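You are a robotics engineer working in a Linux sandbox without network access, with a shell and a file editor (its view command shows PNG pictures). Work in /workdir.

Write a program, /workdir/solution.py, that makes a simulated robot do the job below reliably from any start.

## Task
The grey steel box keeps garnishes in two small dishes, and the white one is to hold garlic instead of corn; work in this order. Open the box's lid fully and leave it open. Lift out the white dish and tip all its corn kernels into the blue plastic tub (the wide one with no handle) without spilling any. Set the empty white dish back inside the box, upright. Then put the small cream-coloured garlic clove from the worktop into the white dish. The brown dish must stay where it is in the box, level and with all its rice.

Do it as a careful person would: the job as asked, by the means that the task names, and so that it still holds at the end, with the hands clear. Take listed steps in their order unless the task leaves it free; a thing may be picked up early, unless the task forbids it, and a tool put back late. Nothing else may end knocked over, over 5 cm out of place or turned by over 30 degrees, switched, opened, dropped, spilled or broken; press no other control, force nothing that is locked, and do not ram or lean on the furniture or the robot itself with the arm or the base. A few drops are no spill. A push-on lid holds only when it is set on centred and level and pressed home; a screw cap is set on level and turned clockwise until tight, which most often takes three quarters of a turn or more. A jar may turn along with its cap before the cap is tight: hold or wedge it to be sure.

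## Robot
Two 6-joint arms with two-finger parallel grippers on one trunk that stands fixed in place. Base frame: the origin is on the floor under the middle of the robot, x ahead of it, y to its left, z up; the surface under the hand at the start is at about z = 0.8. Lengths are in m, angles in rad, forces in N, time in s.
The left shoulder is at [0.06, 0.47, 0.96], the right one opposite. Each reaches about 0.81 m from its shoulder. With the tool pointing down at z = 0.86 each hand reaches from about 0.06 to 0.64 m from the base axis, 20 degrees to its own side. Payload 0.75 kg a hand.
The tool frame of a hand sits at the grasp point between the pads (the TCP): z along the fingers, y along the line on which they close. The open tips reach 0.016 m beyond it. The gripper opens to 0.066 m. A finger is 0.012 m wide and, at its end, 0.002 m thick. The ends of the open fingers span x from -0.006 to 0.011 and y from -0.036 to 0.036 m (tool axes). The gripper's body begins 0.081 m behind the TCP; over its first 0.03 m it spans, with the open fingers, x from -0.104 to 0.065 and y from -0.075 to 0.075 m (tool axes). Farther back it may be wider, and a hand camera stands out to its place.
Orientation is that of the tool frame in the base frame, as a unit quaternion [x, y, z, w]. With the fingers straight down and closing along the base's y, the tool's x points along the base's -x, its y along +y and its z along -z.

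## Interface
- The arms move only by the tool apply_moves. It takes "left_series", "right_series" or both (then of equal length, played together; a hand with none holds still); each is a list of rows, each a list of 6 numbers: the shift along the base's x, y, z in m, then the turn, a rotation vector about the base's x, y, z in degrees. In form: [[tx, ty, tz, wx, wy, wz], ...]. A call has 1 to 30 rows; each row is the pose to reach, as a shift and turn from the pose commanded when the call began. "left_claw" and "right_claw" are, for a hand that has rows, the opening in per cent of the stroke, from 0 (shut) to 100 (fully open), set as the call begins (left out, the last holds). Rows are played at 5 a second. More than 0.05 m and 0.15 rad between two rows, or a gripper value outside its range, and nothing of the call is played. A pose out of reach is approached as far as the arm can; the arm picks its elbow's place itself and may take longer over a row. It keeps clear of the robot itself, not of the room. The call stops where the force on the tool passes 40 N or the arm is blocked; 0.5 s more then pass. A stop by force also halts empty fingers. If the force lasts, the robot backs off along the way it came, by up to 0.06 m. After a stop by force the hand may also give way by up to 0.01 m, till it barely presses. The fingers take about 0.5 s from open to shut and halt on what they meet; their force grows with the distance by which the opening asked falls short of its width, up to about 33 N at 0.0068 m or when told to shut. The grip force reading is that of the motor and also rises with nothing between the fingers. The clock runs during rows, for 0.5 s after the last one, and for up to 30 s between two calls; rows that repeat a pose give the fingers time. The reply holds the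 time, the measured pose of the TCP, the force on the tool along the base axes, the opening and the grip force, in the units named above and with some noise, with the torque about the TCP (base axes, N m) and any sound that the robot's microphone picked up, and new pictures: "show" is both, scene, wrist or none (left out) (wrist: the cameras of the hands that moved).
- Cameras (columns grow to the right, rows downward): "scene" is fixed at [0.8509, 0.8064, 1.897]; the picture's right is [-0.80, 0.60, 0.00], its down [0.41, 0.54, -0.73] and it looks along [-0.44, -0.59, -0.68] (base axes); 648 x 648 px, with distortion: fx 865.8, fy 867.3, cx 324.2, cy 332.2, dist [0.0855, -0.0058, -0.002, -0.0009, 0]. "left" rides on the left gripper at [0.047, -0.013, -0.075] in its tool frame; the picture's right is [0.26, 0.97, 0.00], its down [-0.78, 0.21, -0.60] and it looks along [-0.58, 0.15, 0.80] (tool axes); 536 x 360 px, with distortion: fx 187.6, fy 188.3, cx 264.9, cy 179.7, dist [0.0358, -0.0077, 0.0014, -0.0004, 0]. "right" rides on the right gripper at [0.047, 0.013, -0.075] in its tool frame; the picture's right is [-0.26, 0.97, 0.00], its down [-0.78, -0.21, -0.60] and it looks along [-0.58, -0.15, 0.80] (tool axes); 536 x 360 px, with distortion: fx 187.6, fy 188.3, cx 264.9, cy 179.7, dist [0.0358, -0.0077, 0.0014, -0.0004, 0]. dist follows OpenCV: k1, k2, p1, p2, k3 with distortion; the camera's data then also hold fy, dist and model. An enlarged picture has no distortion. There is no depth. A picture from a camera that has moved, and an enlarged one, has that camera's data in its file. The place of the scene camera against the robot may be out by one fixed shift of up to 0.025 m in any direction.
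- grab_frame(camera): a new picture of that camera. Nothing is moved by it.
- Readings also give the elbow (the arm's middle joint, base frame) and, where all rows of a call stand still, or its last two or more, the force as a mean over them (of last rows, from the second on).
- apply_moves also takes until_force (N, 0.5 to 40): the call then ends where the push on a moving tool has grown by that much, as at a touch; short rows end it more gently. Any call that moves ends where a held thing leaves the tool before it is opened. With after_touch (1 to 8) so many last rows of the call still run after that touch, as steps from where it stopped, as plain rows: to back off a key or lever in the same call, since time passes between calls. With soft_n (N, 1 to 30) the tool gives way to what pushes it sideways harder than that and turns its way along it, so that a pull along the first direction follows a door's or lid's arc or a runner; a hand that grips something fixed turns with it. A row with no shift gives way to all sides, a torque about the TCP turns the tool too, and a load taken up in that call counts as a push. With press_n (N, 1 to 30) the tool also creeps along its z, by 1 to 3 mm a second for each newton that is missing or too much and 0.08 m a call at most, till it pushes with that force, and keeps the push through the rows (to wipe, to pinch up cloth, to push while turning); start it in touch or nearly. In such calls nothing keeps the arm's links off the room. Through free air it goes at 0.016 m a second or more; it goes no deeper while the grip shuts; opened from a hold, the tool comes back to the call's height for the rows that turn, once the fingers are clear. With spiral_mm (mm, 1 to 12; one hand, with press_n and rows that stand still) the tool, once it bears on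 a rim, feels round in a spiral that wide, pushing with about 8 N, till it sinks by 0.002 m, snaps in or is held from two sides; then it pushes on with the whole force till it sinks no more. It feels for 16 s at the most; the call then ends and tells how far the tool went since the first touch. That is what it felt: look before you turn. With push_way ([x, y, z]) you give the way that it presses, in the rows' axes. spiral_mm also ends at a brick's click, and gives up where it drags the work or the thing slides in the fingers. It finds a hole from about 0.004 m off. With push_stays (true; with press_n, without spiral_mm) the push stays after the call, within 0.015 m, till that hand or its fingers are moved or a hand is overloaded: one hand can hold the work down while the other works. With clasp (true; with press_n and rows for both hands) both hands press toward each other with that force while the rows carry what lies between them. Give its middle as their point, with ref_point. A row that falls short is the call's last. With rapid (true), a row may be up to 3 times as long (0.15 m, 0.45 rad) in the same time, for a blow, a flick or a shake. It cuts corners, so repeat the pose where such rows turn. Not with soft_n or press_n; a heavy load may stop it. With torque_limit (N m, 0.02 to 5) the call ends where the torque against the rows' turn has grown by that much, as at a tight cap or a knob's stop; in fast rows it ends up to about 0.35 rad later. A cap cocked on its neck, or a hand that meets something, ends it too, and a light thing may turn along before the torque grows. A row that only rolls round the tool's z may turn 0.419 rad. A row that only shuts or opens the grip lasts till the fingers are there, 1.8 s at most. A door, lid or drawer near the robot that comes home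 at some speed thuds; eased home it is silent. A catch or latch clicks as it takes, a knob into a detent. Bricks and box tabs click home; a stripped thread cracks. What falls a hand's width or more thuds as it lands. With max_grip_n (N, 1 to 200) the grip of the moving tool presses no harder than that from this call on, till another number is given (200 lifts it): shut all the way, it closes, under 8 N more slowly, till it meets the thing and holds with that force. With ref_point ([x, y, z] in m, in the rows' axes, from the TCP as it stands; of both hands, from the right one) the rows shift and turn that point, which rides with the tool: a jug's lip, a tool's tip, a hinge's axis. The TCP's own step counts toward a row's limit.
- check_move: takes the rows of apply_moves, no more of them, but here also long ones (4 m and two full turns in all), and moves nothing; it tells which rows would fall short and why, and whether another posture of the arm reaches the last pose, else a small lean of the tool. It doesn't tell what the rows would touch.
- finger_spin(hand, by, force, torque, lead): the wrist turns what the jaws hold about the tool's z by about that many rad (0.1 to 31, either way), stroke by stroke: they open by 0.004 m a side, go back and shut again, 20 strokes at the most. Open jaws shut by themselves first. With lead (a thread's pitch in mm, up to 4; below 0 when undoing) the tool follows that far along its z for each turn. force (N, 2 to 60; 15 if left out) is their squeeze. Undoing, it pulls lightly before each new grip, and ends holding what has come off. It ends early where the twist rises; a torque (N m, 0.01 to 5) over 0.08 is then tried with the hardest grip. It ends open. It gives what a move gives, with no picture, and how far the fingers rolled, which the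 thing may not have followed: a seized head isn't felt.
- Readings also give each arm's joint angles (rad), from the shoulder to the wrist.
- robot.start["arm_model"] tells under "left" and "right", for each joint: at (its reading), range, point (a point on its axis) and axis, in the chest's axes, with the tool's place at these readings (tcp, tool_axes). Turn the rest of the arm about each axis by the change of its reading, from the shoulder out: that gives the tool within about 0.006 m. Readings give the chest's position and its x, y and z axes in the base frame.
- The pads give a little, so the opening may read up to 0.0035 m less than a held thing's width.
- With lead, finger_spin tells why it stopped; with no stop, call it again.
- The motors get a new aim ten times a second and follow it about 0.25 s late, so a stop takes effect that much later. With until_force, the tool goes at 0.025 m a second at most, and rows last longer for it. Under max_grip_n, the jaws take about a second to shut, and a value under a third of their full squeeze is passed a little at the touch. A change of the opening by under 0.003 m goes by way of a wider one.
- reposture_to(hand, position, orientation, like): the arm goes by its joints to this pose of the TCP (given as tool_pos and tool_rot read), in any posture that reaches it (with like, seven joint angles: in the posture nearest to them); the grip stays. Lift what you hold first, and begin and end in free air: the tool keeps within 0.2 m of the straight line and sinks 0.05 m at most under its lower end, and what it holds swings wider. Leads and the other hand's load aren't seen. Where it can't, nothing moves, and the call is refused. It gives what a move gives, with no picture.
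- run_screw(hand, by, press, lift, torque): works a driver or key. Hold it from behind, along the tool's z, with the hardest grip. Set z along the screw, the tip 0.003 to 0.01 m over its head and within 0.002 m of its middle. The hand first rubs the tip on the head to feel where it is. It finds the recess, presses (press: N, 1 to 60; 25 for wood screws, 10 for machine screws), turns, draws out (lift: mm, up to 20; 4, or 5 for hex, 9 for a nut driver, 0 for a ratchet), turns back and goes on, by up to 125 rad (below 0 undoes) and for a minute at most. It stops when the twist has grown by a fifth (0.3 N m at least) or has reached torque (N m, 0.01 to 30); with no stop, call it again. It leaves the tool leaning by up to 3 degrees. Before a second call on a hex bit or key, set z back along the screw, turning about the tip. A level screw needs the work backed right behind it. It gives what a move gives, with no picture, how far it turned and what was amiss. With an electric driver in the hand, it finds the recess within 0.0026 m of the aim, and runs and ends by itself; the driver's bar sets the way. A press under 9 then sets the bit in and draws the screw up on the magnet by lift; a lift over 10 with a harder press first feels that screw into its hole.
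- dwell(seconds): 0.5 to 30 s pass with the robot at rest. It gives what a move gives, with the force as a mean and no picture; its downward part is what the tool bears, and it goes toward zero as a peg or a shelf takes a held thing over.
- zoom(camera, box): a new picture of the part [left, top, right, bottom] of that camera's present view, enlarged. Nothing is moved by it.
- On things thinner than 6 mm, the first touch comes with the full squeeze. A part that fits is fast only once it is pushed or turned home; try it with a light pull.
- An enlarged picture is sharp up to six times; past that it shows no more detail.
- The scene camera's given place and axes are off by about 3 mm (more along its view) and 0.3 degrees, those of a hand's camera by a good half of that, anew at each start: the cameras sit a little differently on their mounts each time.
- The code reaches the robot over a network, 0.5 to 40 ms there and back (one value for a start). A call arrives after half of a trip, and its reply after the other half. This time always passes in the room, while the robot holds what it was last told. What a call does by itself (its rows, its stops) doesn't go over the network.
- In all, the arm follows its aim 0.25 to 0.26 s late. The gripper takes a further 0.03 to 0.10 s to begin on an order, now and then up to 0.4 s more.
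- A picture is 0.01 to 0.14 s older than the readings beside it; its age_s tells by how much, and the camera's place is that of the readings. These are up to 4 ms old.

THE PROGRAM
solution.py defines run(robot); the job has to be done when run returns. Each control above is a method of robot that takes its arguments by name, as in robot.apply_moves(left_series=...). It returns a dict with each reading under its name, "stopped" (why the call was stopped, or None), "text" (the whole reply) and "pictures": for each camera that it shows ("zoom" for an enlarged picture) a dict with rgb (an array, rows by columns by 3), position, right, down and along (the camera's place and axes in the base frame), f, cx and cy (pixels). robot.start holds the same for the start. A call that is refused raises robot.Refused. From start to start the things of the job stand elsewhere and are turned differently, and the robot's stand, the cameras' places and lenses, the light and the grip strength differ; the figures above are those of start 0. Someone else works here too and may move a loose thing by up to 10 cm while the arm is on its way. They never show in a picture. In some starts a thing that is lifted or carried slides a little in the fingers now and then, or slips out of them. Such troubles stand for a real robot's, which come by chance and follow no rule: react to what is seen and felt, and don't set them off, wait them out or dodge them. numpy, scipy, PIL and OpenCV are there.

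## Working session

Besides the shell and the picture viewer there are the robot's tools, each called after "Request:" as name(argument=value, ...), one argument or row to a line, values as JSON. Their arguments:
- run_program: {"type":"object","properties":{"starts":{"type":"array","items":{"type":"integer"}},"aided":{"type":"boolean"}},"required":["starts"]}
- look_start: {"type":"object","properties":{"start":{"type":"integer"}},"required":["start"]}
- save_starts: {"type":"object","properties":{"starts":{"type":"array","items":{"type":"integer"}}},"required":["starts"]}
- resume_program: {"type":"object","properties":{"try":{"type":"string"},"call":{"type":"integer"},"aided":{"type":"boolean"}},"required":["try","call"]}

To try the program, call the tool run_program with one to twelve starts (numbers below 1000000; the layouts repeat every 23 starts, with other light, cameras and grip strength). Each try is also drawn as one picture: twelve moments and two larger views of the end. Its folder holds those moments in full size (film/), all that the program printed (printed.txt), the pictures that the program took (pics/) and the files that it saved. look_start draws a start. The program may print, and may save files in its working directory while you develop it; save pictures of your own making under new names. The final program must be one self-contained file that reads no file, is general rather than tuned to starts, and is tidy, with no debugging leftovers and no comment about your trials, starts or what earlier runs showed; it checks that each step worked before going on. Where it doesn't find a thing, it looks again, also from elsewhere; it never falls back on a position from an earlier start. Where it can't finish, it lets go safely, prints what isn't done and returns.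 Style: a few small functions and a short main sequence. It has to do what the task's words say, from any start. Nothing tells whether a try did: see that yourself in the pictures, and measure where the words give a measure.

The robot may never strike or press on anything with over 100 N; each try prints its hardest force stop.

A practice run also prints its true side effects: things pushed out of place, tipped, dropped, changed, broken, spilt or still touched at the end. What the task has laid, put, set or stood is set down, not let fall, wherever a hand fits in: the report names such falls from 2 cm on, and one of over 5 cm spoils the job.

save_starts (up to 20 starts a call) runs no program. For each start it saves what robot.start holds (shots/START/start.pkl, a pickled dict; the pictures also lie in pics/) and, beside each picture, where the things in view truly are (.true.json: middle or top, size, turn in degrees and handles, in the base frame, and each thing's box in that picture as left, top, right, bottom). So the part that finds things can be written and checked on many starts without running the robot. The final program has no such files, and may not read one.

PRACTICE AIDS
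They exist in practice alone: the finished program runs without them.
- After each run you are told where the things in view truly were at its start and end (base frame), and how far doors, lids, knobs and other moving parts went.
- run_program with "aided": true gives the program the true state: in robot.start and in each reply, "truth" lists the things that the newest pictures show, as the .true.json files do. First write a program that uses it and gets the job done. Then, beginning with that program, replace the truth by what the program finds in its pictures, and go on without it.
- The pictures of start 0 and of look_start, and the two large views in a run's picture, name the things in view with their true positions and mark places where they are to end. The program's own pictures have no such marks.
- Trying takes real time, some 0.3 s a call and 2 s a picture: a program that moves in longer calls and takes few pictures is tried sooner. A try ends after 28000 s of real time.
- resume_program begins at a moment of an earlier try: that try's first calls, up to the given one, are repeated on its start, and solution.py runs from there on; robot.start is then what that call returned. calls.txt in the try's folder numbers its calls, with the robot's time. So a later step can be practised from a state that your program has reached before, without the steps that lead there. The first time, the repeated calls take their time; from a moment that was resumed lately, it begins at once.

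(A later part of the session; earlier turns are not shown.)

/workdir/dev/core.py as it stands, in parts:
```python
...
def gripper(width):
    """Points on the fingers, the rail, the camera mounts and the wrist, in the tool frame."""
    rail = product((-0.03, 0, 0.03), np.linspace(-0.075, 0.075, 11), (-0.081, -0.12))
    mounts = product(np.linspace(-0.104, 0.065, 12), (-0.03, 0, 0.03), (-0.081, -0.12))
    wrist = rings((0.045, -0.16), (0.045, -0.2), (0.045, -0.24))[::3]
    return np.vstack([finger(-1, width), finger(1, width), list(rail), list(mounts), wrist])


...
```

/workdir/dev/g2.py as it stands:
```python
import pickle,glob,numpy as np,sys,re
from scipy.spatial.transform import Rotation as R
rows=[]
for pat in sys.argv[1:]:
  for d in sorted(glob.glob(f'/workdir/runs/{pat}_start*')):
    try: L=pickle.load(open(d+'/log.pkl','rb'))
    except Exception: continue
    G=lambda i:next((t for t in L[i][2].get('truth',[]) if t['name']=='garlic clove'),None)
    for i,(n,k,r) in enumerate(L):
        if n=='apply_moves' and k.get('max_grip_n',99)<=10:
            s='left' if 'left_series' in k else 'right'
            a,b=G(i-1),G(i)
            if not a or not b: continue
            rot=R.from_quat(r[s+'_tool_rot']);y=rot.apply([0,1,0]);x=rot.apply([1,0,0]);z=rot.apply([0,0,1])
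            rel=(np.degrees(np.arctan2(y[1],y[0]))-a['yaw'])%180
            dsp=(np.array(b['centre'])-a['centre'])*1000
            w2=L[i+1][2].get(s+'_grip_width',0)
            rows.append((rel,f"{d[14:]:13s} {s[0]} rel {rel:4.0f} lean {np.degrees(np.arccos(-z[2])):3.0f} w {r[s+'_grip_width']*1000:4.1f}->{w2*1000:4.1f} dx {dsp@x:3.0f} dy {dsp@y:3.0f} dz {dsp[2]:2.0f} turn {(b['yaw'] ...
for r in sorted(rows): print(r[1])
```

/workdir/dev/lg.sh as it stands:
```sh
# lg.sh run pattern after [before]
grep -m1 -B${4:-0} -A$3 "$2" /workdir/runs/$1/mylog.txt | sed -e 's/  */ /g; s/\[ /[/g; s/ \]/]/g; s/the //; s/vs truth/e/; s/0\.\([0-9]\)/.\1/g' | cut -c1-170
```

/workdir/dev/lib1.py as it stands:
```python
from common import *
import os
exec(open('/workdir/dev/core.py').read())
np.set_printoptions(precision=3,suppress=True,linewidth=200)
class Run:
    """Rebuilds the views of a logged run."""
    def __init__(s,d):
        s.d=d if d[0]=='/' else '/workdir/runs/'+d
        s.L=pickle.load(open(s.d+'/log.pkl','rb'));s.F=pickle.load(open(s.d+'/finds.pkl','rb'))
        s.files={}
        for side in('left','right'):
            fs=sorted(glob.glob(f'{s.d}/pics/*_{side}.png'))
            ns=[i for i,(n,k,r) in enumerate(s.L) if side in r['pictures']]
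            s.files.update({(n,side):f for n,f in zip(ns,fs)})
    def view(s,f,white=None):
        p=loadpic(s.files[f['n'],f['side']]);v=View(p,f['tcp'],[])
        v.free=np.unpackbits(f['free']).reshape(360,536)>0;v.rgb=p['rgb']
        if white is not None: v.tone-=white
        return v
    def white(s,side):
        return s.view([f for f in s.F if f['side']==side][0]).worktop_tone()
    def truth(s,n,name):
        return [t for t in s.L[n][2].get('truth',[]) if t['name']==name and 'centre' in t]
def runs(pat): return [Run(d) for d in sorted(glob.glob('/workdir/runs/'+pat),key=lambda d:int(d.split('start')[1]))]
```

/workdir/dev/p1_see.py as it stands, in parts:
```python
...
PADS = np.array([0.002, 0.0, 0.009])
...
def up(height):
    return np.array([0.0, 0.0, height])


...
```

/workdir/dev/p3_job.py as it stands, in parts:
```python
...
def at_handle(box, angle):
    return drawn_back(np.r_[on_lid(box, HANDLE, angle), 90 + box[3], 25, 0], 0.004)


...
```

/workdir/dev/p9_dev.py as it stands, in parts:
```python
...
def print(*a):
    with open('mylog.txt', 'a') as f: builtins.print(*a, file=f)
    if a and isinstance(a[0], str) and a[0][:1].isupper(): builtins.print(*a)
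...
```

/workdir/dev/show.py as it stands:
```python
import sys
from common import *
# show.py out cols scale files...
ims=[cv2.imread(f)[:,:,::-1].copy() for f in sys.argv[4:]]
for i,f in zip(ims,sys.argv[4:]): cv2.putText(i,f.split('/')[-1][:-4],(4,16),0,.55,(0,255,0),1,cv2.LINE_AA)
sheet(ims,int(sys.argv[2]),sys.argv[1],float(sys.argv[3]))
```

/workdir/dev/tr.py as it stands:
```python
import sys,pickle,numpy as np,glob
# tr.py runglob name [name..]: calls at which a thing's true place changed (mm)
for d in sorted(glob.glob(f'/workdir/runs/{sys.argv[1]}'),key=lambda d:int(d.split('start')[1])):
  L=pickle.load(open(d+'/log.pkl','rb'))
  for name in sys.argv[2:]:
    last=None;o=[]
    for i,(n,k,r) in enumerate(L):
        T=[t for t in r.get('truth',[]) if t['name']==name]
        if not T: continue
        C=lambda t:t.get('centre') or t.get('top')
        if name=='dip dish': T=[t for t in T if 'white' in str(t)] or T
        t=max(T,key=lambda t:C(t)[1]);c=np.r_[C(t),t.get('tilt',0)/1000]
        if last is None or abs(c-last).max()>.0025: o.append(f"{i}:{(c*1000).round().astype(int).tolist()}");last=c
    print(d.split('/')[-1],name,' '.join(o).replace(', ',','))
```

```bash
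cd /workdir/dev; python tr.py '029_start*' 'cash box' | cut -c1-260; python tr.py '029_start112' 'dip dish' | cut -c1-900;  grep -n "Trouble\|^stop" ../runs/029_start114/mylog.txt | cut -c1-120
```

```text
029_start112 cash box 0:[430,-20,832,0] 21:[440,-19,832,0] 23:[444,-23,832,0] 30:[444,-23,804,0] 46:[444,-23,832,0] 68:[444,-23,804,0] 87:[444,-23,832,0] 97:[444,-23,804,0] 128:[444,-23,832,0] 143:[444,-23,804,0] 148:[444,-23,832,0] 150:[444,-23,804,0] 158:[44
029_start113 cash box 0:[480,-120,832,0] 28:[483,-120,832,0] 30:[483,-120,804,0] 54:[483,-120,832,0] 69:[483,-120,804,0] 93:[480,-119,804,0] 126:[466,-113,849,0] 127:[461,-110,836,0] 128:[462,-119,847,6] 129:[461,-116,833,0] 130:[457,-106,855,9] 131:[498,-131,
029_start114 cash box 0:[430,-70,832,0] 20:[433,-69,832,0] 21:[436,-68,832,0] 30:[436,-68,804,0] 47:[436,-68,832,0] 63:[436,-68,804,0] 92:[436,-68,832,0] 121:[436,-68,804,0] 129:[436,-68,832,0] 141:[436,-68,804,0] 150:[436,-68,832,0] 198:[436,-68,804,0] 207:[4
029_start115 cash box 0:[430,-120,832,0] 22:[430,-125,832,0] 31:[430,-125,804,0] 49:[430,-125,832,0] 88:[430,-125,804,0] 96:[430,-125,832,0] 100:[430,-125,804,0] 110:[430,-125,832,0] 127:[430,-125,804,0]
029_start116 cash box 0:[430,-120,832,0] 30:[432,-122,804,0] 47:[432,-122,832,0] 87:[432,-122,804,0] 95:[432,-122,832,0] 99:[432,-122,804,0] 116:[432,-122,832,0] 128:[432,-122,804,0]
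029_start117 cash box 0:[480,-120,832,0] 24:[480,-123,832,0] 31:[481,-124,804,0] 54:[481,-124,832,0] 64:[481,-124,804,0] 93:[481,-123,832,0] 112:[481,-123,804,0] 115:[481,-123,832,0] 170:[481,-123,804,0]
029_start118 cash box 0:[430,-120,832,0] 21:[428,-125,832,0] 28:[434,-120,832,0] 30:[434,-120,804,0] 47:[434,-120,832,0] 62:[434,-120,804,0]
029_start119 cash box 0:[430,-70,832,0] 20:[433,-69,832,0] 21:[446,-72,832,0] 23:[450,-75,832,0] 30:[450,-75,804,0] 39:[450,-75,832,0] 44:[450,-75,804,0] 52:[450,-75,832,0] 86:[450,-75,804,0] 92:[450,-75,832,0] 96:[450,-75,804,0] 98:[450,-75,832,0] 124:[450,-7
029_start120 cash box 0:[430,-120,832,0] 22:[429,-126,832,0] 29:[439,-118,832,0] 31:[439,-118,804,0] 47:[439,-118,832,0] 86:[439,-118,804,0] 92:[439,-118,832,0] 94:[439,-118,804,0] 120:[439,-118,832,0] 124:[439,-118,804,0] 133:[439,-118,832,0] 145:[439,-118,80
029_start121 cash box 0:[430,-120,832,0] 23:[426,-124,832,0] 32:[426,-124,804,0] 48:[426,-124,832,0] 65:[426,-124,804,0]
029_start122 cash box 0:[430,-70,832,0] 22:[436,-69,832,0] 23:[436,-73,832,0] 32:[436,-73,804,0] 51:[436,-73,832,0] 88:[436,-73,804,0]
029_start123 cash box 0:[430,-120,832,0] 30:[429,-122,804,0] 34:[429,-122,832,0] 36:[429,-122,804,0] 47:[429,-122,832,0] 84:[429,-122,804,0] 92:[429,-122,832,0] 112:[429,-122,804,0] 117:[429,-122,832,0] 121:[429,-122,804,0] 123:[429,-122,832,0] 149:[429,-122,8
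029_start112 dip dish 30:[445,32,819,0] 61:[401,41,819,0] 95:[403,39,920,11] 96:[450,290,925,13] 98:[462,327,945,76] 99:[448,304,949,121] 100:[447,292,932,14] 101:[441,33,904,7] 102:[440,34,893,7] 103:[441,32,880,7] 104:[441,33,867,7] 105:[440,33,856,7] 106:[440,33,843,7] 107:[442,32,835,7] 108:[441,33,828,7] 109:[441,33,822,7] 114:[441,32,819,0] 195:[444,33,819,0] 196:[442,36,819,0]
85:Trouble: the garlic is not in the white dish
103:stop 174 stopped in row 1 (left hand): the force on the tool passed its limit a
104:stop 177 stopped in row 1 (left hand): the force on the tool passed its limit a
105:stop 181 stopped in row 1 (left hand): the force on the tool passed its limit a
106:stop 185 stopped in row 1 (left hand): the force on the tool passed its limit a
107:stop 189 stopped in row 1 (left hand): the force on the tool passed its limit a
108:stop 193 stopped in row 1 (left hand): the force on the tool passed its limit a
```

```bash
cd /workdir/dev; sh lg.sh 029_start114 "best the garlic" 62 2; python tr.py '029_start114' 'garlic clove'
```

```text
91 l t135 to [.3279 .0681 1.0625] [-56. 5. -56.] err [2.7 -.9 -13.7] F [5. -6. -3.] w .0658 
 see 92 l garlic [.2537 .227 .8 .1812] e [-3.3 16. 0.] [.0, .31, .02]
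best garlic 38.5 [array([0. , 0. , .016, 8.56 , 10. , 0.]), array([-0. , .001, .022, -82.405, 20. , 0.])]
93 l t142 to [.2537 .227 .9635] [-51. 0. -51.] err [-2.8 -.1 -1.8] F [8. -12. 3.] w .0658 
 see 94 l garlic [.2619 .218 .7999 3.2741] e [4.9 7. -.1] [.0, .34, .03]
95 l t147 to [.2477 .2159 .8999] [9. 10. 0.] err [-1.5 1.3 8.2] F [2. -2. 6.] w .0397 
 see 96 l garlic [.2613 .2152 .8 2.9278] e [4.3 4.2 -0.] [.0, .37, .05]
103 l glide [.2531 .2139 .8654] err [-0. -0. -.1] w .0397 [[0,0,-1 -1,-1,0 0,0,-1 0,0,0 0,-1,0 0,0,0 0,0,0]]
 see 104 l garlic [.2615 .2146 .8 1.9868] e [4.5 3.6 -0.] [.0, .38, .05]
109 l glide [.2571 .2139 .8437] err [.1 0. .4] w .0397 [[0,1,1 0,0,0 0,0,-1 0,0,1 0,0,0]]
 see 110 l garlic [.2618 .2142 .7999 -.5598] e [4.8 3.2 -.1] [.0, .38, .05]
116 l glide [.264 .2146 .8063] err [-2.2 -.1 11.7] w .0398 [[-1,0,0 1,0,1 0,0,0 -1,0,3 -1,0,4 1,1,-8]]
 see 117 l garlic [.2606 .2137 .8005 -.5831] e [3.6 2.7 .5] [.0, .37, .04]
118 l grip 0 w .0244 moved [-.3 7. -.4]
119 l t172 to [.2499 .2111 .8968] [9. 10. 0.] err [-3. 6.3 -5.7] F [0. 3. -10.] w .0 
120 l t176 to [.4224 .0241 .9082] [-82. 20. 0.] err [-2.5 .9 3.6] F [3. -4. 7.] w .0 
 see 121 l white dish [.4284 -.005 .8059 -5.6948] e [.4 6. 1.9] [.0, -.03, -.76]
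128 l glide [.4264 .0105 .8675] err [-1.2 1.7 -2.1] w .0 [[-4,3,-7 3,1,0 1,-1,3 1,-1,2 0,1,-1 -2,1,-2 -1,1,-3]]
 see 129 l white dish [.4281 -.0063 .8056 -5.5128] e [.1 4.7 1.6] [.0, -.14, -.85]
136 l glide [.4279 -.0051 .8277] err [.7 -.4 1.2] w .0 [[-1,1,0 0,0,-1 1,0,0 1,0,1 -1,-1,0 0,0,0 1,0,1]]
137 l grip .017 w .0167 moved [0. .2 0.]
138 l t191 to [.4282 .0171 .9108] [-82. 20. 0.] err [-3.1 1. -21.4] F [16. -18. -2.] w .0167 
139 l t195 to [.4122 .0143 .9807] [-52. 10. -52.] err [-1.2 3. -3.1] F [-17. 24. -9.] w .0167 
140 l grip .066 w .0661 moved [-.8 -.7 .8]
 see 141 l white dish [.4242 -.0064 .8059 -7.0795] e [-2.8 4.6 1.9] [.0, -.05, -.75]
 see 142 l garlic None e None None
Trouble: garlic is not in the white dish
143 l t201 to [.3 .38 1.1] [-20. 0. 0.] err [1.9 -.4 1.7] F [11. -4. 6.] w .0661 
144 r grip .037 w .0367 moved [-4.2 -2.2 2.8]
145 r t204 to [.3 -.38 1.1] [20. 0. 0.] err [-1.8 -1.9 5.] F [-5. -1. -4.] w .0367 
146 l t208 to [.4084 .0143 .9807] [-53. 10. -53.] err [-1.1 3.1 -2.4] F [-17. 24. -9.] w .0661 
 see 147 l white dish [.4243 -.0054 .8065 -6.1383] e [-2.7 5.6 2.5] [.0, -.02, -.72]
 see 148 l garlic None e None None
149 l t210 to [.3279 .0681 1.0625] [-56. 5. -56.] err [1.4 -3. -13.5] F [14. -19. 6.] w .0661 
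 see 150 l garlic [.2457 .2366 .7999 -1.9859] e [-1.3 21.6 2.9] [.0, .3, .01]
best garlic 38.7 [array([0. , -0. , .016, -21.488, 10. , 0.]), array([-0. , .001, .022, -82.536, 20. , 0.])]
151 l t217 to [.2457 .2366 .9635] [-51. 0. -51.] err [-3.2 -.6 -1.] F [7. -11. 2.] w .0661 
 see 152 l garlic [.2611 .2222 .7999 -.183] e [5.1 7.2 2.9] [.0, .32, .03]
153 l t222 to [.2478 .2274 .8998] [-21. 10. 0.] err [-1.8 1.4 7.7] F [2. -1. 7.] w .0399 
 see 154 l garlic [.2582 .2218 .7999 -.5379] e [2.2 6.8 2.9] [.0, .35, .04]
161 l glide [.2505 .2248 .8653] err [.2 .4 -.2] w .0399 [[1,0,0 -1,0,0 -1,-1,0 0,0,0 0,0,-1 0,1,0 0,0,0]]
 see 162 l garlic [.2587 .2202 .7999 -.0562] e [2.7 5.2 2.9] [.0, .37, .04]
167 l glide [.2546 .2218 .8437] err [.4 -.7 .5] w .0399 [[-1,1,0 0,1,-1 0,0,-1 0,0,0 0,-1,1]]
 see 168 l garlic [.2581 .2197 .8 -.3092] e [2.1 4.7 3.] [.0, .37, .04]
stop 174 stopped in row 1 (left hand): force on the tool passed its limit a
stop 177 stopped in row 1 (left hand): force on the tool passed its limit a
stop 181 stopped in row 1 (left hand): force on the tool passed its limit a
stop 185 stopped in row 1 (left hand): force on the tool passed its limit a
stop 189 stopped in row 1 (left hand): force on the tool passed its limit a
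stop 193 stopped in row 1 (left hand): force on the tool passed its limit a
193 l glide [.2601 .2189 .8064] err [-1.3 .5 11.] w .0411 [[1,-1,1 -1,-1,0 0,1,0 0,1,2 0,1,3 0,1,3 0,1,3 0,1,3 0,1,3 0,1,3 0,1,3 0,0,3 0,1,4 0,1,4 0,0,3 0,0,4 0,0,4 0,0,3
 see 194 l garlic [.2578 .2191 .8002 -1.926] e [1.8 4.1 3.2] [.0, .36, .03]
195 l grip 0 w .0162 moved [-.9 .8 .2]
196 l t256 to [.2451 .2248 .9011] [-21. 10. 0.] err [-.8 2.2 -7.2] F [0. 2. -10.] w .0162 
197 l t260 to [.4204 .0246 .9085] [-83. 20. 0.] err [.7 -2.4 .9] F [3. -5. 6.] w .0162 
 see 198 l white dish [.4266 -.0047 .8058 -6.8774] e [-.4 6.3 1.8] [.0, -.05, -.81]
206 l glide [.4246 .0107 .8674] err [-.5 .9 -.8] w .0162 [[-1,0,0 -1,3,-4 0,2,-3 1,-1,1 1,-1,4 1,-1,2 0,0,0 -1,1,-1]]
 see 207 l white dish [.4265 -.0066 .8053 -7.1934] e [-.5 4.4 1.3] [.0, -.17, -.87]
216 l glide [.4264 -.0054 .8275] err [1.1 -1.2 1.5] w .0162 [[-3,4,-4 1,-1,0 -1,0,0 0,1,0 0,0,0 0,0,0 0,0,2 0,0,1 1,-1,-5]]
217 l grip .026 w .0264 moved [.1 .8 .4]
218 l t277 to [.4237 .0204 .9159] [-83. 20. 0.] err [-.9 -3.2 -22.7] F [16. -18. -1.] w .0264 
219 l t281 to [.4107 .0141 .9807] [-52. 10. -52.] err [1.2 -1.1 -4.6] F [-19. 25. -8.] w .0264 
220 l grip .066 w .066 moved [.3 -.4 .3]
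 see 221 l white dish [.4238 -.0063 .8068 -6.8666] e [-3.2 4.7 2.8] [.0, -.05, -.71]
 see 222 l garlic [.432 -.009 .8126 -8.4951] e [4. 4. 3.6] [.0, .29, .0]
029_start114 garlic clove 0:[257,211,807,0] 118:[256,215,806,23] 196:[243,222,882,22] 197:[421,15,900,30] 199:[422,14,887,30] 200:[423,14,874,29] 201:[424,11,868,29] 202:[425,5,866,30] 205:[425,5,860,30] 206:[424,5,857,30] 208:[422,2,842,29] 209:[427,-7,836,30] 210:[425,-7,830,29] 211:[426,-8,826,29] 213:[426,-11,820,29] 217:[428,-14,818,23]
```

```bash
cd /workdir/dev; cat > k3.py <<'E'
import pickle,numpy as np,sys
L=pickle.load(open('/workdir/runs/'+sys.argv[1]+'/log.pkl','rb'));s_=sys.argv[2]
np.set_printoptions(precision=3,suppress=True,linewidth=200)
for j in range(int(sys.argv[3]),int(sys.argv[4])+1):
    n,k,r=L[j]
    if n=='apply_moves' and s_+'_series' in k:
        s=np.array(k[s_+'_series'])
        print(j,len(s),(s[-1][:3]*1000).round(1),r['t'],r[s_+'_tool_pos'],r[s_+'_grip_width'],r[s_+'_gripper_force'],r[s_+'_ft_force'],(r['stopped'] or '')[:30])
E
python k3.py 029_start114 left 110 120; python k3.py 029_start114 left 168 180; cd ../runs/029_start114;  python ../../dev/show.py /tmp/a.png 2 1.5 v110.jpg v117.jpg v168.jpg v194.jpg; cd ../../dev; python g2.py 016 029
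```

```text
111 1 [  2.1  -0.  -11.3] 158.3 [0.2584, 0.2139, 0.8325] 0.0397 0.1 [1.5, -4.3, 6.6] 
112 1 [ 2.3  0.2 -7.7] 159.0 [0.2613, 0.2138, 0.8253] 0.0397 0.1 [2.0, -3.0, 6.7] 
113 1 [ 0.4  0.4 -5.8] 159.8 [0.2616, 0.2142, 0.8192] 0.0397 0.1 [1.4, -3.4, 6.1] 
114 1 [ 0.8  0.1 -3.9] 160.5 [0.2618, 0.2142, 0.8181] 0.0403 1.5 [-3.8, -0.3, 20.2] 
115 1 [ 0.7  0.1 -3.5] 161.2 [0.262, 0.2139, 0.8181] 0.041 3.9 [-7.8, 2.0, 31.6] 
116 1 [-1.1 -0.6  8.3] 161.9 [0.2618, 0.2145, 0.818] 0.0398 0.6 [-2.3, -0.6, 7.3] 
118 10 [0. 0. 0.] 169.8 [0.2615, 0.2215, 0.8176] 0.0244 5.6 [-2.4, 5.4, 16.1] 
119 6 [-14.6  -2.2  83.7] 171.6 [0.2469, 0.2174, 0.8911] 0.0 26.5 [0.1, 3.3, -9.9] 
120 18 [ 172.5 -187.    11.4] 175.8 [0.4199, 0.025, 0.9118] 0.0 25.6 [3.4, -4.4, 6.9] 
169 1 [  0.8  -0.5 -11.5] 232.9 [0.2566, 0.2193, 0.8339] 0.0399 0.1 [1.6, -3.1, 7.4] 
170 1 [ 0.4  0.8 -8.4] 233.7 [0.2563, 0.2196, 0.8257] 0.0399 0.1 [0.5, -3.6, 7.1] 
171 1 [ 1.6  0.2 -5.7] 234.4 [0.2582, 0.2203, 0.8198] 0.0399 0.0 [0.9, -3.1, 6.4] 
172 1 [ 0.4 -0.8 -4. ] 235.1 [0.2585, 0.2202, 0.8174] 0.04 0.9 [-1.7, 1.6, 16.1] 
173 1 [ 0.4 -0.8 -3.4] 235.9 [0.2587, 0.2201, 0.8174] 0.0404 2.3 [-6.9, 4.5, 27.5] 
174 1 [ 0.2 -0.7 -3.5] 236.9 [0.2588, 0.2202, 0.8174] 0.0403 0.7 [0.3, -1.9, 5.6] stopped in row 1 (left hand): 
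175 1 [ 0.1 -0.8 -3.5] 237.6 [0.2584, 0.2202, 0.8174] 0.0401 1.1 [-8.7, 10.9, 7.2] 
176 1 [ 0.5 -0.8 -3.4] 238.3 [0.2584, 0.22, 0.8173] 0.0402 1.3 [-12.6, 14.9, 18.5] 
177 1 [ 0.5 -0.6 -3.4] 239.5 [0.2586, 0.22, 0.8173] 0.0403 0.6 [1.9, -0.9, 5.4] stopped in row 1 (left hand): 
178 1 [ 0.3 -0.6 -3.5] 240.2 [0.2586, 0.22, 0.8173] 0.0402 0.2 [-6.4, 9.2, 9.7] 
179 1 [ 0.3 -0.6 -3.5] 241.0 [0.2587, 0.2199, 0.8173] 0.0406 1.9 [-10.3, 11.3, 23.2] 
180 1 [ 0.2 -0.5 -3.5] 241.7 [0.2588, 0.2197, 0.8173] 0.0408 2.4 [-12.9, 14.2, 33.9] 
016_start103  l rel    1 lean   1 w 19.1->19.1 dx   1 dy  -1 dz  0 turn   -1 tilt 0->1
029_start121  r rel    5 lean  10 w 15.1-> 0.2 dx  -0 dy   4 dz  0 turn    2 tilt 0->37
016_start111  l rel    6 lean   1 w 17.1->17.0 dx  -1 dy   8 dz  0 turn   -9 tilt 0->31
016_start108  r rel   18 lean   0 w 17.1->17.4 dx   1 dy  -4 dz  1 turn   -8 tilt 23->23
029_start119  r rel   19 lean   2 w 17.7->17.3 dx  -1 dy   5 dz  0 turn    0 tilt 0->18
029_start115  r rel   25 lean  11 w 17.2->17.2 dx   0 dy   2 dz  0 turn   -3 tilt 0->14
016_start106  r rel   27 lean  10 w 22.4->17.5 dx   1 dy  -2 dz  0 turn    1 tilt 0->20
029_start116  r rel   40 lean   1 w 15.0->15.0 dx   1 dy   0 dz  0 turn   -9 tilt 0->7
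016_start102  r rel   43 lean  20 w 15.3->15.3 dx   1 dy  -1 dz  0 turn   -3 tilt 0->6
016_start107  r rel   46 lean   2 w 16.0->15.9 dx  -2 dy   4 dz  0 turn    0 tilt 0->19
029_start114  l rel   49 lean  10 w 16.2->16.2 dx   0 dy   1 dz  1 turn   -1 tilt 23->23
016_start101  l rel   63 lean   1 w 15.4->15.3 dx  -0 dy  -7 dz  0 turn   -5 tilt 0->18
016_start105  r rel   68 lean  20 w 15.5->15.5 dx   1 dy   3 dz  1 turn   -2 tilt 23->15
029_start122  r rel   72 lean  30 w 15.1->15.1 dx   0 dy   1 dz  0 turn    3 tilt 0->2
029_start114  l rel   76 lean  10 w 24.4-> 0.0 dx   1 dy   4 dz -1 turn    1 tilt 0->23
016_start110  r rel   84 lean   1 w 14.0->14.0 dx   0 dy   3 dz  0 turn   -4 tilt 0->32
029_start117  r rel   86 lean  30 w 14.4->13.8 dx  -1 dy  -3 dz  1 turn   -1 tilt 23->23
029_start112  l rel   99 lean   1 w 13.4->13.3 dx   1 dy   4 dz  1 turn    8 tilt 23->38
016_start109  l rel  119 lean   1 w 15.1->15.0 dx   2 dy   0 dz  0 turn    2 tilt 0->20
029_start123  r rel  136 lean   1 w 14.1->14.1 dx  -2 dy   2 dz  0 turn   16 tilt 20->16
029_start120  l rel  150 lean   1 w 15.7->15.6 dx  -2 dy  -0 dz  0 turn    6 tilt 0->9
029_start118  r rel  151 lean   0 w 17.4->17.4 dx  -2 dy  -3 dz  0 turn    1 tilt 0->19
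029_start121  r rel  166 lean  11 w 17.2->17.2 dx   0 dy   3 dz  0 turn    3 tilt 20->20
016_start104  r rel  180 lean   2 w 18.2->18.1 dx  -0 dy   2 dz  0 turn   -1 tilt 0->18
```

View /tmp/a.png

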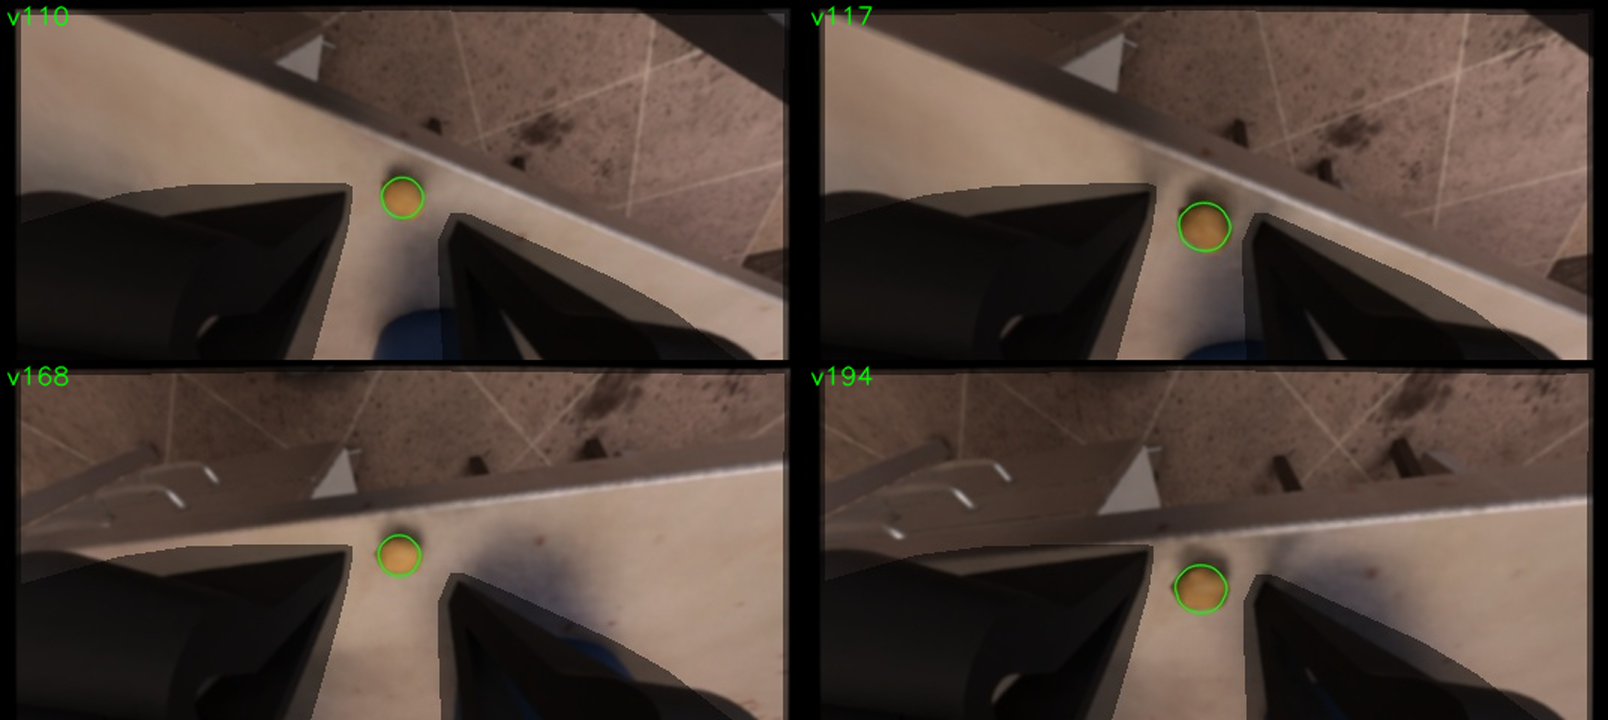

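```bash
cd /workdir/dev; sh lg.sh 029_start122 "best the garlic" 52 2 | grep -v "^ see.*XX" | cut -c1-200; python tr.py '029_start122' 'garlic clove' | cut -c1-400
```

```text
93 l t140 to [.3279 .0681 1.0625] [-56. 5. -56.] err [1. -1.5 -19.3] F [2. -2. -6.] w .0659 
 see 94 l garlic [.268 .1304 .7999 -.1802] e [-10. 2.4 -.1] [.0, .36, .04]
best garlic 32.1 [array([-.001, -.003, .016, 7.885, 30. , 0.]), array([0. , 0. , .022, 51.272, 10. , 0.])]
95 l t147 to [.3 .38 1.1] [-20. 0. 0.] err [4. -1.1 2.8] F [11. -5. 6.] w .0659 
96 r t152 to [.2553 .0937 .9584] [71. 15. 71.] err [-.9 -3.9 -.8] F [-10. -29. -7.] w .0246 
97 r grip .066 w .0656 moved [-.1 .6 .3]
 see 98 r garlic [.2803 .1338 .8001 1.3453] e [2.3 5.8 .1] [.0, .35, .06]
99 r t158 to [.2654 .091 .8895] [71. 30. 0.] err [-3.5 -4.1 6.2] F [0. 4. 7.] w .0397 
 see 100 r garlic [.274 .1386 .8001 1.9672] e [-4. 1.6 .1] [.0, .38, .09]
107 r glide [.2649 .1124 .8592] err [.6 2.5 .8] w .0397 [[2,-6,-7 1,1,0 -2,-1,-1 -1,2,-1 -1,1,0 -2,0,-1 1,2,1]]
 see 108 r garlic [.2705 .1368 .8003 1.0437] e [-7.5 8.8 .3] [.0, .38, .09]
113 r glide [.265 .1209 .8404] err [-.5 -.1 .2] w .0397 [[4,2,6 1,0,0 -1,-2,-2 -1,-2,-4 -1,0,0]]
 see 114 r garlic [.2694 .1393 .8001 -4.4997] e [-8.6 11.3 .1] [.0, .38, .09]
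119 r glide [.2702 .1414 .8072] err [-2.9 -4.5 17.1] w .0396 [[1,-1,1 0,1,0 0,1,4 0,0,6 -1,0,-11]]
 see 120 r garlic [.2646 .1327 .8054 -6.2227] e [-13.4 4.7 5.4] [.0, .35, .05]
121 r t174 to [.255 .1035 .9] [71. 30. 0.] err [-1.6 -5. -21.7] F [8. 22. -5.] w .0396 
122 r t176 to [.2498 .0899 .8948] [71. 30. 0.] err [.3 -1.3 6.9] F [2. 4. 7.] w .0396 
 see 123 r garlic [.2712 .1344 .8061 -4.7698] e [-6.8 6.4 6.1] [.0, .37, .07]
130 r glide [.2621 .1082 .8652] err [.2 -.3 .1] w .0396 [[-5,-5,-8 1,1,0 0,-2,1 1,-1,-2 1,1,2 1,0,1 0,0,0]]
 see 131 r garlic [.2693 .1344 .806 -4.5762] e [-8.7 6.4 6.] [.0, .37, .06]
136 r glide [.2638 .1186 .8461] err [-.3 .8 .2] w .0396 [[-1,-2,-1 -1,0,-1 0,1,1 0,0,-1 0,1,0]]
 see 137 r garlic [.2674 .1337 .8059 -5.9251] e [-1.6 5.7 5.9] [.0, .37, .06]
143 r glide [.2681 .1358 .8131] err [-.7 -1.8 11.4] w .0396 [[1,-1,1 1,-2,0 1,1,0 1,1,2 0,1,4 -1,-2,-7]]
 see 144 r garlic [.2653 .1334 .8053 -3.1603] e [-12.7 5.4 5.3] [.0, .36, .05]
145 r t194 to [.2554 .1028 .8996] [71. 30. 0.] err [-3.1 -2.8 -23.9] F [9. 22. -4.] w .0396 
146 r t196 to [.2505 .0906 .8947] [71. 30. 0.] err [-2.3 -2.1 7.] F [1. 4. 6.] w .0396 
 see 147 r garlic [.2707 .1337 .8061 -3.785] e [-7.3 5.7 6.1] [.0, .37, .07]
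153 r glide [.2616 .1074 .8652] err [.3 -1.3 .4] w .0396 [[-3,-5,-8 0,-1,0 0,0,0 0,-1,-2 1,0,0 1,-1,-1]]
 see 154 r garlic [.2694 .1335 .8061 -3.2995] e [-8.6 5.5 6.1] [.0, .37, .06]
159 r glide [.2639 .1177 .8461] err [-.5 .4 .6] w .0396 [[1,1,0 0,0,-1 0,0,1 -1,0,0 0,1,0]]
 see 160 r garlic [.2675 .1334 .806 -6.3802] e [-1.5 5.4 6.] [.0, .36, .05]
166 r glide [.2682 .1356 .8132] err [-.7 -1. 12.6] w .0396 [[1,-1,-1 1,-1,1 0,0,-1 0,1,3 0,1,4 0,0,-6]]
 see 167 r garlic [.2652 .1327 .8053 -6.492] e [-12.8 4.7 5.3] [.0, .35, .05]
168 r t213 to [.255 .1017 .9019] [71. 30. 0.] err [-1.3 -4.2 -2.1] F [7. 22. -5.] w .0396 
169 r t215 to [.2504 .09 .8948] [71. 30. 0.] err [-.9 -2.9 5.8] F [1. 5. 7.] w .0396 
 see 170 r garlic [.2706 .134 .8061 -8.5212] e [-7.4 6. 6.1] [.0, .36, .07]
177 r glide [.2615 .1078 .8652] err [.1 -.7 -.4] w .0396 [[-4,-4,-8 0,2,1 1,-1,-1 1,-1,0 1,1,1 1,0,1 0,-1,0]]
 see 178 r garlic [.2681 .1336 .806 -5.7114] e [-9.9 5.6 6.] [.0, .37, .06]
183 r glide [.2627 .1178 .846] err [-1.2 -1.4 -.3] w .0396 [[-1,-1,-2 0,1,0 -1,1,2 -1,0,1 -1,-1,-1]]
 see 184 r garlic [.2676 .1344 .8061 -4.3707] e [-1.4 6.4 6.1] [.0, .37, .06]
190 r glide [.2684 .1365 .8132] err [-.2 -1.5 11.] w .0396 [[0,1,0 0,0,0 0,0,-1 0,1,2 0,1,4 0,0,-7]]
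 see 191 r garlic [.2645 .132 .8054 -2.68] e [-13.5 4. 5.4] [.0, .35, .04]
192 r t232 to [.2572 .1006 .8996] [71. 30. 0.] err [-2.4 -3.6 -2.7] F [7. 22. -3.] w .0396 
Trouble: fingers did not get round the garlic
193 l t233 to [.3 .38 1.1] [-20. 0. 0.] err [.5 .8 4.8] F [1. -0. -0.] w .0659 
194 r grip .052 w .0514 moved [-.8 -2. -.2]
195 r t240 to [.3 -.38 1.1] [20. 0. 0.] err [.1 -.3 -1.] F [-2. 1. -10.] w .0514 
196 l t244 to [.4035 .0187 .9779] [-53. 15. -53.] err [-1.1 7.1 -.4] F [-13. 18. -6.] w .0659 
 see 197 l white dish [.4256 -.0127 .8063 -4.722] e [-4.4 .3 2.3] [.0, .02, -.7]
 see 198 l garlic None e None None
199 l t246 to [.3279 .0681 1.0625] [-56. 5. -56.] err [2.6 -.1 -18.3] F [2. -0. -8.] w .0659 
 see 200 l garlic [.2682 .1295 .8 -.4546] e [-9.8 1.5 -0.] [.0, .36, .03]
best garlic 32.5 [array([-.001, -.003, .016, 7.84 , 30. , 0.]), array([0. , 0. , .022, 51.353, 10. , 0.])]
201 l t252 to [.3 .38 1.1] [-20. 0. 0.] err [4.2 -.1 1.9] F [10. -5. 6.] w .0659 
202 r t257 to [.2554 .0928 .9584] [71. 15. 71.] err [-2.1 -5.8 -.5] F [-10. -29. -5.] w .0514 
029_start122 garlic clove 0:[278,128,807,0] 301:[262,90,860,2] 302:[414,-34,905,20] 304:[419,-28,889,21] 305:[422,-22,879,21] 306:[423,-20,874,21] 307:[424,-19,870,20] 308:[424,-19,866,20] 309:[423,-20,861,20] 310:[422,-20,856,21] 311:[424,-19,852,21] 313:[425,-18,841,21] 314:[425,-16,832,21] 315:[426,-15,826,21] 316:[427,-13,822,21] 318:[429,-12,819,20] 319:[429,-12,819,15] 322:[427,-11,819,20]
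```

```bash
cd /workdir/dev; sh lg.sh 029_start119 "see 4" 30 0 | cut -c1-200;  python k3.py 029_start119 right 12 26; python k3.py 029_start119 left 20 30
```

```text
 see 4 l box [.4327 -.0738 .7953 -1.9897] e [2.7 -3.8 -4.7] [.0, .26, .07]
5 l t12 to [.3849 -.0041 1.0613] [-56. 25. -56.] err [-2.9 2.6 -.6] F [-15. 21. -11.] w .0658 
 see 6 l box [.4319 -.0724 .7963 -2.3758] e [1.9 -2.4 -3.7] [.0, .26, .06]
7 l t16 to [.3 .38 1.1] [-20. 0. 0.] err [2.3 .6 2.8] F [10. -4. 4.] w .0658 
8 r t20 to [.4058 -.1003 1.0967] [47. 10. 47.] err [-1.5 -2.6 -.7] F [-17. -19. -14.] w .0661 
 see 9 r box [.4341 -.0824 .7944 -1.2808] e [4.1 -12.4 -5.6] [.0, .24, .06]
10 r t24 to [.3934 -.117 .9765] [89. 25. 0.] err [-2.6 -2. -7.5] F [12. 9. 3.] w .0661 
 see 11 r box [.433 -.0752 .7948 -.7063] e [3. -5.2 -5.2] [.0, .24, .03]
12 r t26 to [.3928 -.0933 .9407] [89. 25. 0.] err [-2.8 -4.8 4.2] F [2. 1. 5.] w .0401 
19 r glide [.393 -.0764 .9044] err [3.1 1.3 9.8] w .0401 [[-3,-3,-4 0,0,0 0,0,-1 1,1,1 2,1,1 2,2,3 -3,-1,-5]]
20 r grip 0 w .0077 moved [-1.3 2.1 0.]
21 r t37 to [.4664 -.0773 .9875] [89. 25. 0.] err [-8.3 .3 -1.] F [-24. -15. -4.] w .0077 
22 l t41 to [.354 .0288 .9413] [-30. 57. 0.] err [-5. 7.8 2.] F [-8. 13. 1.] w .0001 
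23 l t42 to [.412 .0085 .9436] [-30. 57. 0.] err [-9.6 4.5 -6.6] F [-12. 15. -2.] w .0001 
24 r grip .025 w .0247 moved [6.6 -3.7 2.3]
25 r t46 to [.4764 -.0973 1.0375] [89. 25. 0.] err [-1.3 -2. -8.5] F [-16. -10. -8.] w .0247 
26 r t49 to [.3 -.38 1.1] [20. 0. 0.] err [4. .9 .3] F [12. 4. 7.] w .0247 
27 l t53 to [.5276 .0037 1.0013] [-30. 57. 0.] err [-4.7 2.6 -2.5] F [-13. 18. -2.] w .0001 
28 l t54 to [.4076 .0437 1.0413] [-30. 57. 0.] err [.8 -2.1 -12.8] F [9. -14. -1.] w .0659 
29 l t58 to [.4042 -.0027 1.0025] [-54. 15. -54.] err [-2.1 3.8 -.7] F [-16. 23. -10.] w .0659 
 see 30 l corn [.4498 -.0255 .7906 .1233] e [-.2 -5.5 -13.4] [.0, .32, .02]
31 l t60 to [.4225 .0091 .9972] [-52. 15. -52.] err [-3.1 2.7 .7] F [-3. 5. 1.] w .0659 
 see 32 l white dish [.4421 -.0256 .8082 2.0194] e [-7.9 -5.6 4.2] [.0, -.08, -.7]
33 l t64 to [.4 .22 1.11] [-36. 0. -36.] err [3.2 -2.1 -8.5] F [12. -10. 4.] w .0659 
 see 34 l tub [.3909 .1375 .7984 .1762] e [-3.1 -5.5 -1.6] [.0, .77, .04]
35 l t68 to [.4184 .0052 .9779] [-52. 15. -52.] err [-2.3 5.9 -2.] F [-16. 22. -6.] w .0659 
 see 36 l white dish [.4428 -.025 .8075 1.4998] e [-7.2 -5. 3.5] [.0, -.07, -.7]
yellow 2165
best white dish 7.2 [-.04 .011 .033 -67.353 15. 38.647]
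38 l t73 to [.3944 .0068 .9226] [-67. 15. 39.] err [-1.8 4.7 -1.9] F [12. -17. 2.] w .0168 
 see 39 l white dish [.4437 -.0184 .8075 1.5118] e [-6.3 1.6 3.5] [.0, -.12, -.73]
12 2 [ -0.6  23.6 -35.8] 25.9 [0.39, -0.0981, 0.9449] 0.0401 0.1 [1.7, 1.2, 5.2] 
13 1 [ 2.8  7.4 -9.8] 26.6 [0.3902, -0.0936, 0.9307] 0.0401 0.1 [-11.8, -12.1, -0.9] 
14 1 [ 2.7  8.  -6.5] 27.4 [0.3933, -0.0854, 0.9239] 0.0401 0.0 [-12.0, -12.1, -0.1] 
15 1 [-0.4  2.6 -5.9] 28.1 [0.3932, -0.0823, 0.9174] 0.0401 0.0 [-13.1, -12.8, 0.8] 
16 1 [-0.3  1.7 -3.9] 28.8 [0.3938, -0.0801, 0.9149] 0.0401 0.1 [-7.9, -8.2, 1.4] 
17 1 [-0.9  0.5 -3.6] 29.6 [0.3945, -0.079, 0.9127] 0.0401 0.0 [-5.2, -4.5, 3.7] 
18 1 [-1.6  0.4 -3.7] 30.3 [0.3948, -0.0769, 0.9117] 0.0401 0.1 [2.3, 1.3, 4.9] 
19 1 [4.3 2.8 7.5] 31.1 [0.3961, -0.0751, 0.9142] 0.0401 0.1 [-14.6, -13.0, -1.8] 
20 5 [0. 0. 0.] 34.2 [0.3948, -0.073, 0.9142] 0.0077 19.1 [-0.7, -0.3, 6.1] 
21 12 [67.  -7.4 72.7] 37.2 [0.4581, -0.077, 0.9865] 0.0077 20.0 [-23.6, -14.6, -4.5] 
24 5 [0. 0. 0.] 44.9 [0.4647, -0.0807, 0.9888] 0.0247 0.1 [-0.1, 0.3, 0.5] 
25 2 [ 10. -20.  50.] 45.8 [0.4751, -0.0993, 1.029] 0.0247 0.0 [-16.0, -10.1, -8.1] 
26 14 [-176.4 -282.7   62.5] 49.1 [0.304, -0.3791, 1.1003] 0.0247 0.1 [11.6, 4.4, 6.7] 
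22 15 [  54.  -351.2 -158.7] 40.7 [0.349, 0.0366, 0.9433] 0.0001 26.4 [-7.7, 13.2, 1.4] 
23 5 [ 58.  -20.3   2.3] 42.3 [0.4024, 0.013, 0.937] 0.0001 25.3 [-11.9, 14.6, -1.7] 
27 15 [115.6  -4.8  57.7] 52.7 [0.5229, 0.0063, 0.9988] 0.0001 26.3 [-13.4, 17.5, -1.7] 
28 5 [-120.   40.   40.] 54.2 [0.4084, 0.0416, 1.0285] 0.0659 0.0 [9.3, -14.3, -0.7] 
29 17 [ -3.4 -46.4 -38.8] 58.3 [0.4021, 0.0011, 1.0018] 0.0659 0.1 [-16.5, 23.1, -10.4] 
```

```bash
cd /workdir/dev; cat > k4.py <<'E'
from lib1 import *
def boxat(L,i):
    for j in range(i,-1,-1):
        T=[t for t in L[j][2].get('truth',[]) if t['name']=='cash box']
        if T: return np.array(T[0]['centre'][:2])
for R in runs('016_start*')+runs('029_start*'):
    L=R.L
    g=[i for i,(n,k,r) in enumerate(L) if k.get('right_claw')==0][0]
    f=[f for f in R.F if f['n']<g and f['side']=='right'][-1]
    p=np.array(L[g][2]['right_tool_pos']);q=np.array(L[g+1][2]['right_tool_pos'])
    off=p-at_handle(f['r'],0)[:3]
    print(R.d[-12:],'off',(off*1000).round(),'moved',((q-p)*1000).round(),'w',L[g][2]['right_grip_width'],'box',*[((boxat(L,j+1)-boxat(L,j))*1000).round().astype(int) for j in (g-1,g,g+1,g+2,g+3,g+6,g+7)], ((boxat(L,g+10)-boxat(L,0))*1000).round())
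E
python k4.py
cat > k5.py <<'E'
from lib1 import *
for R in runs('016_start*')+runs('029_start*'):
    L=R.L
    for f in R.F:
        if f['thing']=='the garlic' and np.all(f['within']==0.018) and f['r'] is not None:
            s=f['side'];r=L[f['n']-1][2];rot=Rotation.from_quat(r[s+'_tool_rot']);p=np.array(r[s+'_tool_pos'])
            tips=p[2]+rot.apply(gripper(r[s+'_grip_width']))[:,2].min()
            low=min(L[j][2][s+'_tool_pos'][2] for j in range(f['n']-3,f['n']))
            ast=rot.inv().apply(f['r'][:3]+up(.007)-p)-PADS
            nx=L[f['n']+1]
            print(R.d[-8:],s[0],'lean %2.0f'%np.degrees(np.arccos(-rot.apply([0,0,1])[2])),'span %.2f'%norm(p-rot.apply(up(.2))-[.06,.47 if s=='left' else -.47,.96]),'tips %.1f'%(tips*1000-800),'rose %.1f'%((p[2]-low)*1000),'astray',(ast*1000).round(1),'grip' if s+'_claw' in nx[1] else 'AGAIN',((np.array(nx[2][s+'_tool_pos'])-p)*1000).round() if s+'_claw' in nx[1] else '')
E
python k5.py
```

```text
start101 l lean  1 span 0.46 tips 2.6 rose 0.1 astray [1.5 1.9 0.1] grip [-4. -1. -0.]
start102 r lean 20 span 0.56 tips 2.0 rose 0.1 astray [4.2 0.8 0.8] AGAIN 
start102 r lean 20 span 0.57 tips 2.1 rose 0.2 astray [4.  2.7 1.3] AGAIN 
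start102 r lean 21 span 0.56 tips 2.1 rose 0.1 astray [2.6 0.7 1.4] grip [-0. -0. -0.]
start103 l lean  1 span 0.47 tips 1.8 rose 0.1 astray [ 0.4 -0.3  0.5] grip [ 0.  1. -0.]
start104 r lean  1 span 0.53 tips 0.2 rose 0.0 astray [ 1.1 -2.9  0.7] grip [-2. -0. -0.]
start105 r lean 20 span 0.44 tips 1.7 rose 1.2 astray [ 2.9 -4.2  1.1] grip [0. 0. 0.]
start106 r lean 10 span 0.54 tips -1.0 rose 0.1 astray [ 0.8 -0.3  1.3] grip [ 0. -5. -1.]
start107 r lean  1 span 0.54 tips 0.1 rose 0.2 astray [ 2.6 -0.6  0.3] grip [-3. -0. -1.]
start108 r lean  1 span 0.49 tips 0.7 rose 0.1 astray [-0.6 -0.7  0.4] grip [ 4. -4. -0.]
start109 l lean  1 span 0.45 tips -0.1 rose 0.0 astray [-1.4  0.7  0.8] grip [ 1.  1. -0.]
start110 r lean  1 span 0.57 tips 1.3 rose 1.4 astray [ 1.7 -0.9  0.6] grip [-1.  1.  0.]
start111 l lean  1 span 0.47 tips 1.0 rose 0.0 astray [ 0.  -0.7  0.6] grip [ 5.  3. -1.]
start112 l lean  1 span 0.43 tips -1.2 rose 0.0 astray [-1.2 -0.   0.6] grip [ 3.  3. -0.]
start114 l lean 11 span 0.31 tips 0.6 rose 0.0 astray [ 1.2 -0.5  1.1] grip [-0.  7. -0.]
start114 l lean 11 span 0.29 tips 0.1 rose 0.0 astray [ 0.6 -0.6  0.9] grip [-1.  1.  0.]
start115 r lean 11 span 0.42 tips -1.0 rose 0.1 astray [-0.5 -0.8  3.2] grip [ 1. -1.  0.]
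start116 r lean  1 span 0.46 tips -0.6 rose 0.5 astray [ 1.1 -0.9  0.6] grip [ 0. -1. -0.]
start117 r lean 30 span 0.50 tips -1.1 rose 1.4 astray [ 4.9 -1.6  0.5] AGAIN 
start117 r lean 30 span 0.50 tips -1.2 rose 1.3 astray [ 2.  -0.6  2. ] grip [1. 1. 2.]
start118 r lean  1 span 0.48 tips 2.3 rose 0.1 astray [-0.6  0.8  0.5] grip [ 1. -2. -0.]
start119 r lean  1 span 0.54 tips 1.4 rose 0.0 astray [ 0.3 -2.1  1.2] grip [-3. -1.  0.]
start120 l lean  1 span 0.54 tips -1.8 rose 0.0 astray [-1.9 -1.6  0.9] grip [-1.  1. -0.]
start121 r lean 10 span 0.56 tips 0.0 rose 1.8 astray [ 3.9 -1.1  1.3] grip [-1.  1.  0.]
start121 r lean 11 span 0.55 tips -0.5 rose 1.4 astray [ 3.1 -0.6  2. ] grip [-1.  1. -0.]
start122 r lean 29 span 0.54 tips 6.1 rose 1.2 astray [ 8.  1. -1.] AGAIN 
start122 r lean 29 span 0.54 tips 6.3 rose 1.4 astray [5.1 1.6 1.1] AGAIN 
start122 r lean 29 span 0.54 tips 7.6 rose 2.6 astray [6.8 1.3 1.5] AGAIN 
start122 r lean 29 span 0.54 tips 6.0 rose 1.2 astray [ 7.3  2.3 -0.7] AGAIN 
start122 r lean 30 span 0.54 tips 5.1 rose 0.1 astray [ 5.8  1.6 -0.2] AGAIN 
start122 r lean 30 span 0.54 tips 7.7 rose 2.9 astray [6.1 1.4 2. ] AGAIN 
start122 r lean 30 span 0.54 tips 7.6 rose 2.7 astray [ 9.5  1.6 -0.3] AGAIN 
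start122 r lean 30 span 0.54 tips 4.8 rose 0.0 astray [3.6 1.9 1.4] grip [-1.  1.  0.]
start123 r lean  1 span 0.54 tips -0.1 rose 0.1 astray [0.5 1.5 1.4] grip [ 0. -1. -1.]Traceback (most recent call last):
  File "/workdir/dev/k4.py", line 12, in <module>
    print(R.d[-12:],'off',(off*1000).round(),'moved',((q-p)*1000).round(),'w',L[g][2]['right_grip_width'],'box',*[((boxat(L,j+1)-boxat(L,j))*1000).round().astype(int) for j in (g-1,g,g+1,g+2,g+3,g+6,g+7)], ((boxat(L,g+10)-boxat(L,0))*1000).round())
                                                                                                                                                                                                                ~~~~~^^^^^^^^
  File "/workdir/dev/k4.py", line 5, in boxat
    if T: return np.array(T[0]['centre'][:2])
                          ~~~~^^^^^^^^^^
KeyError: 'centre'
```

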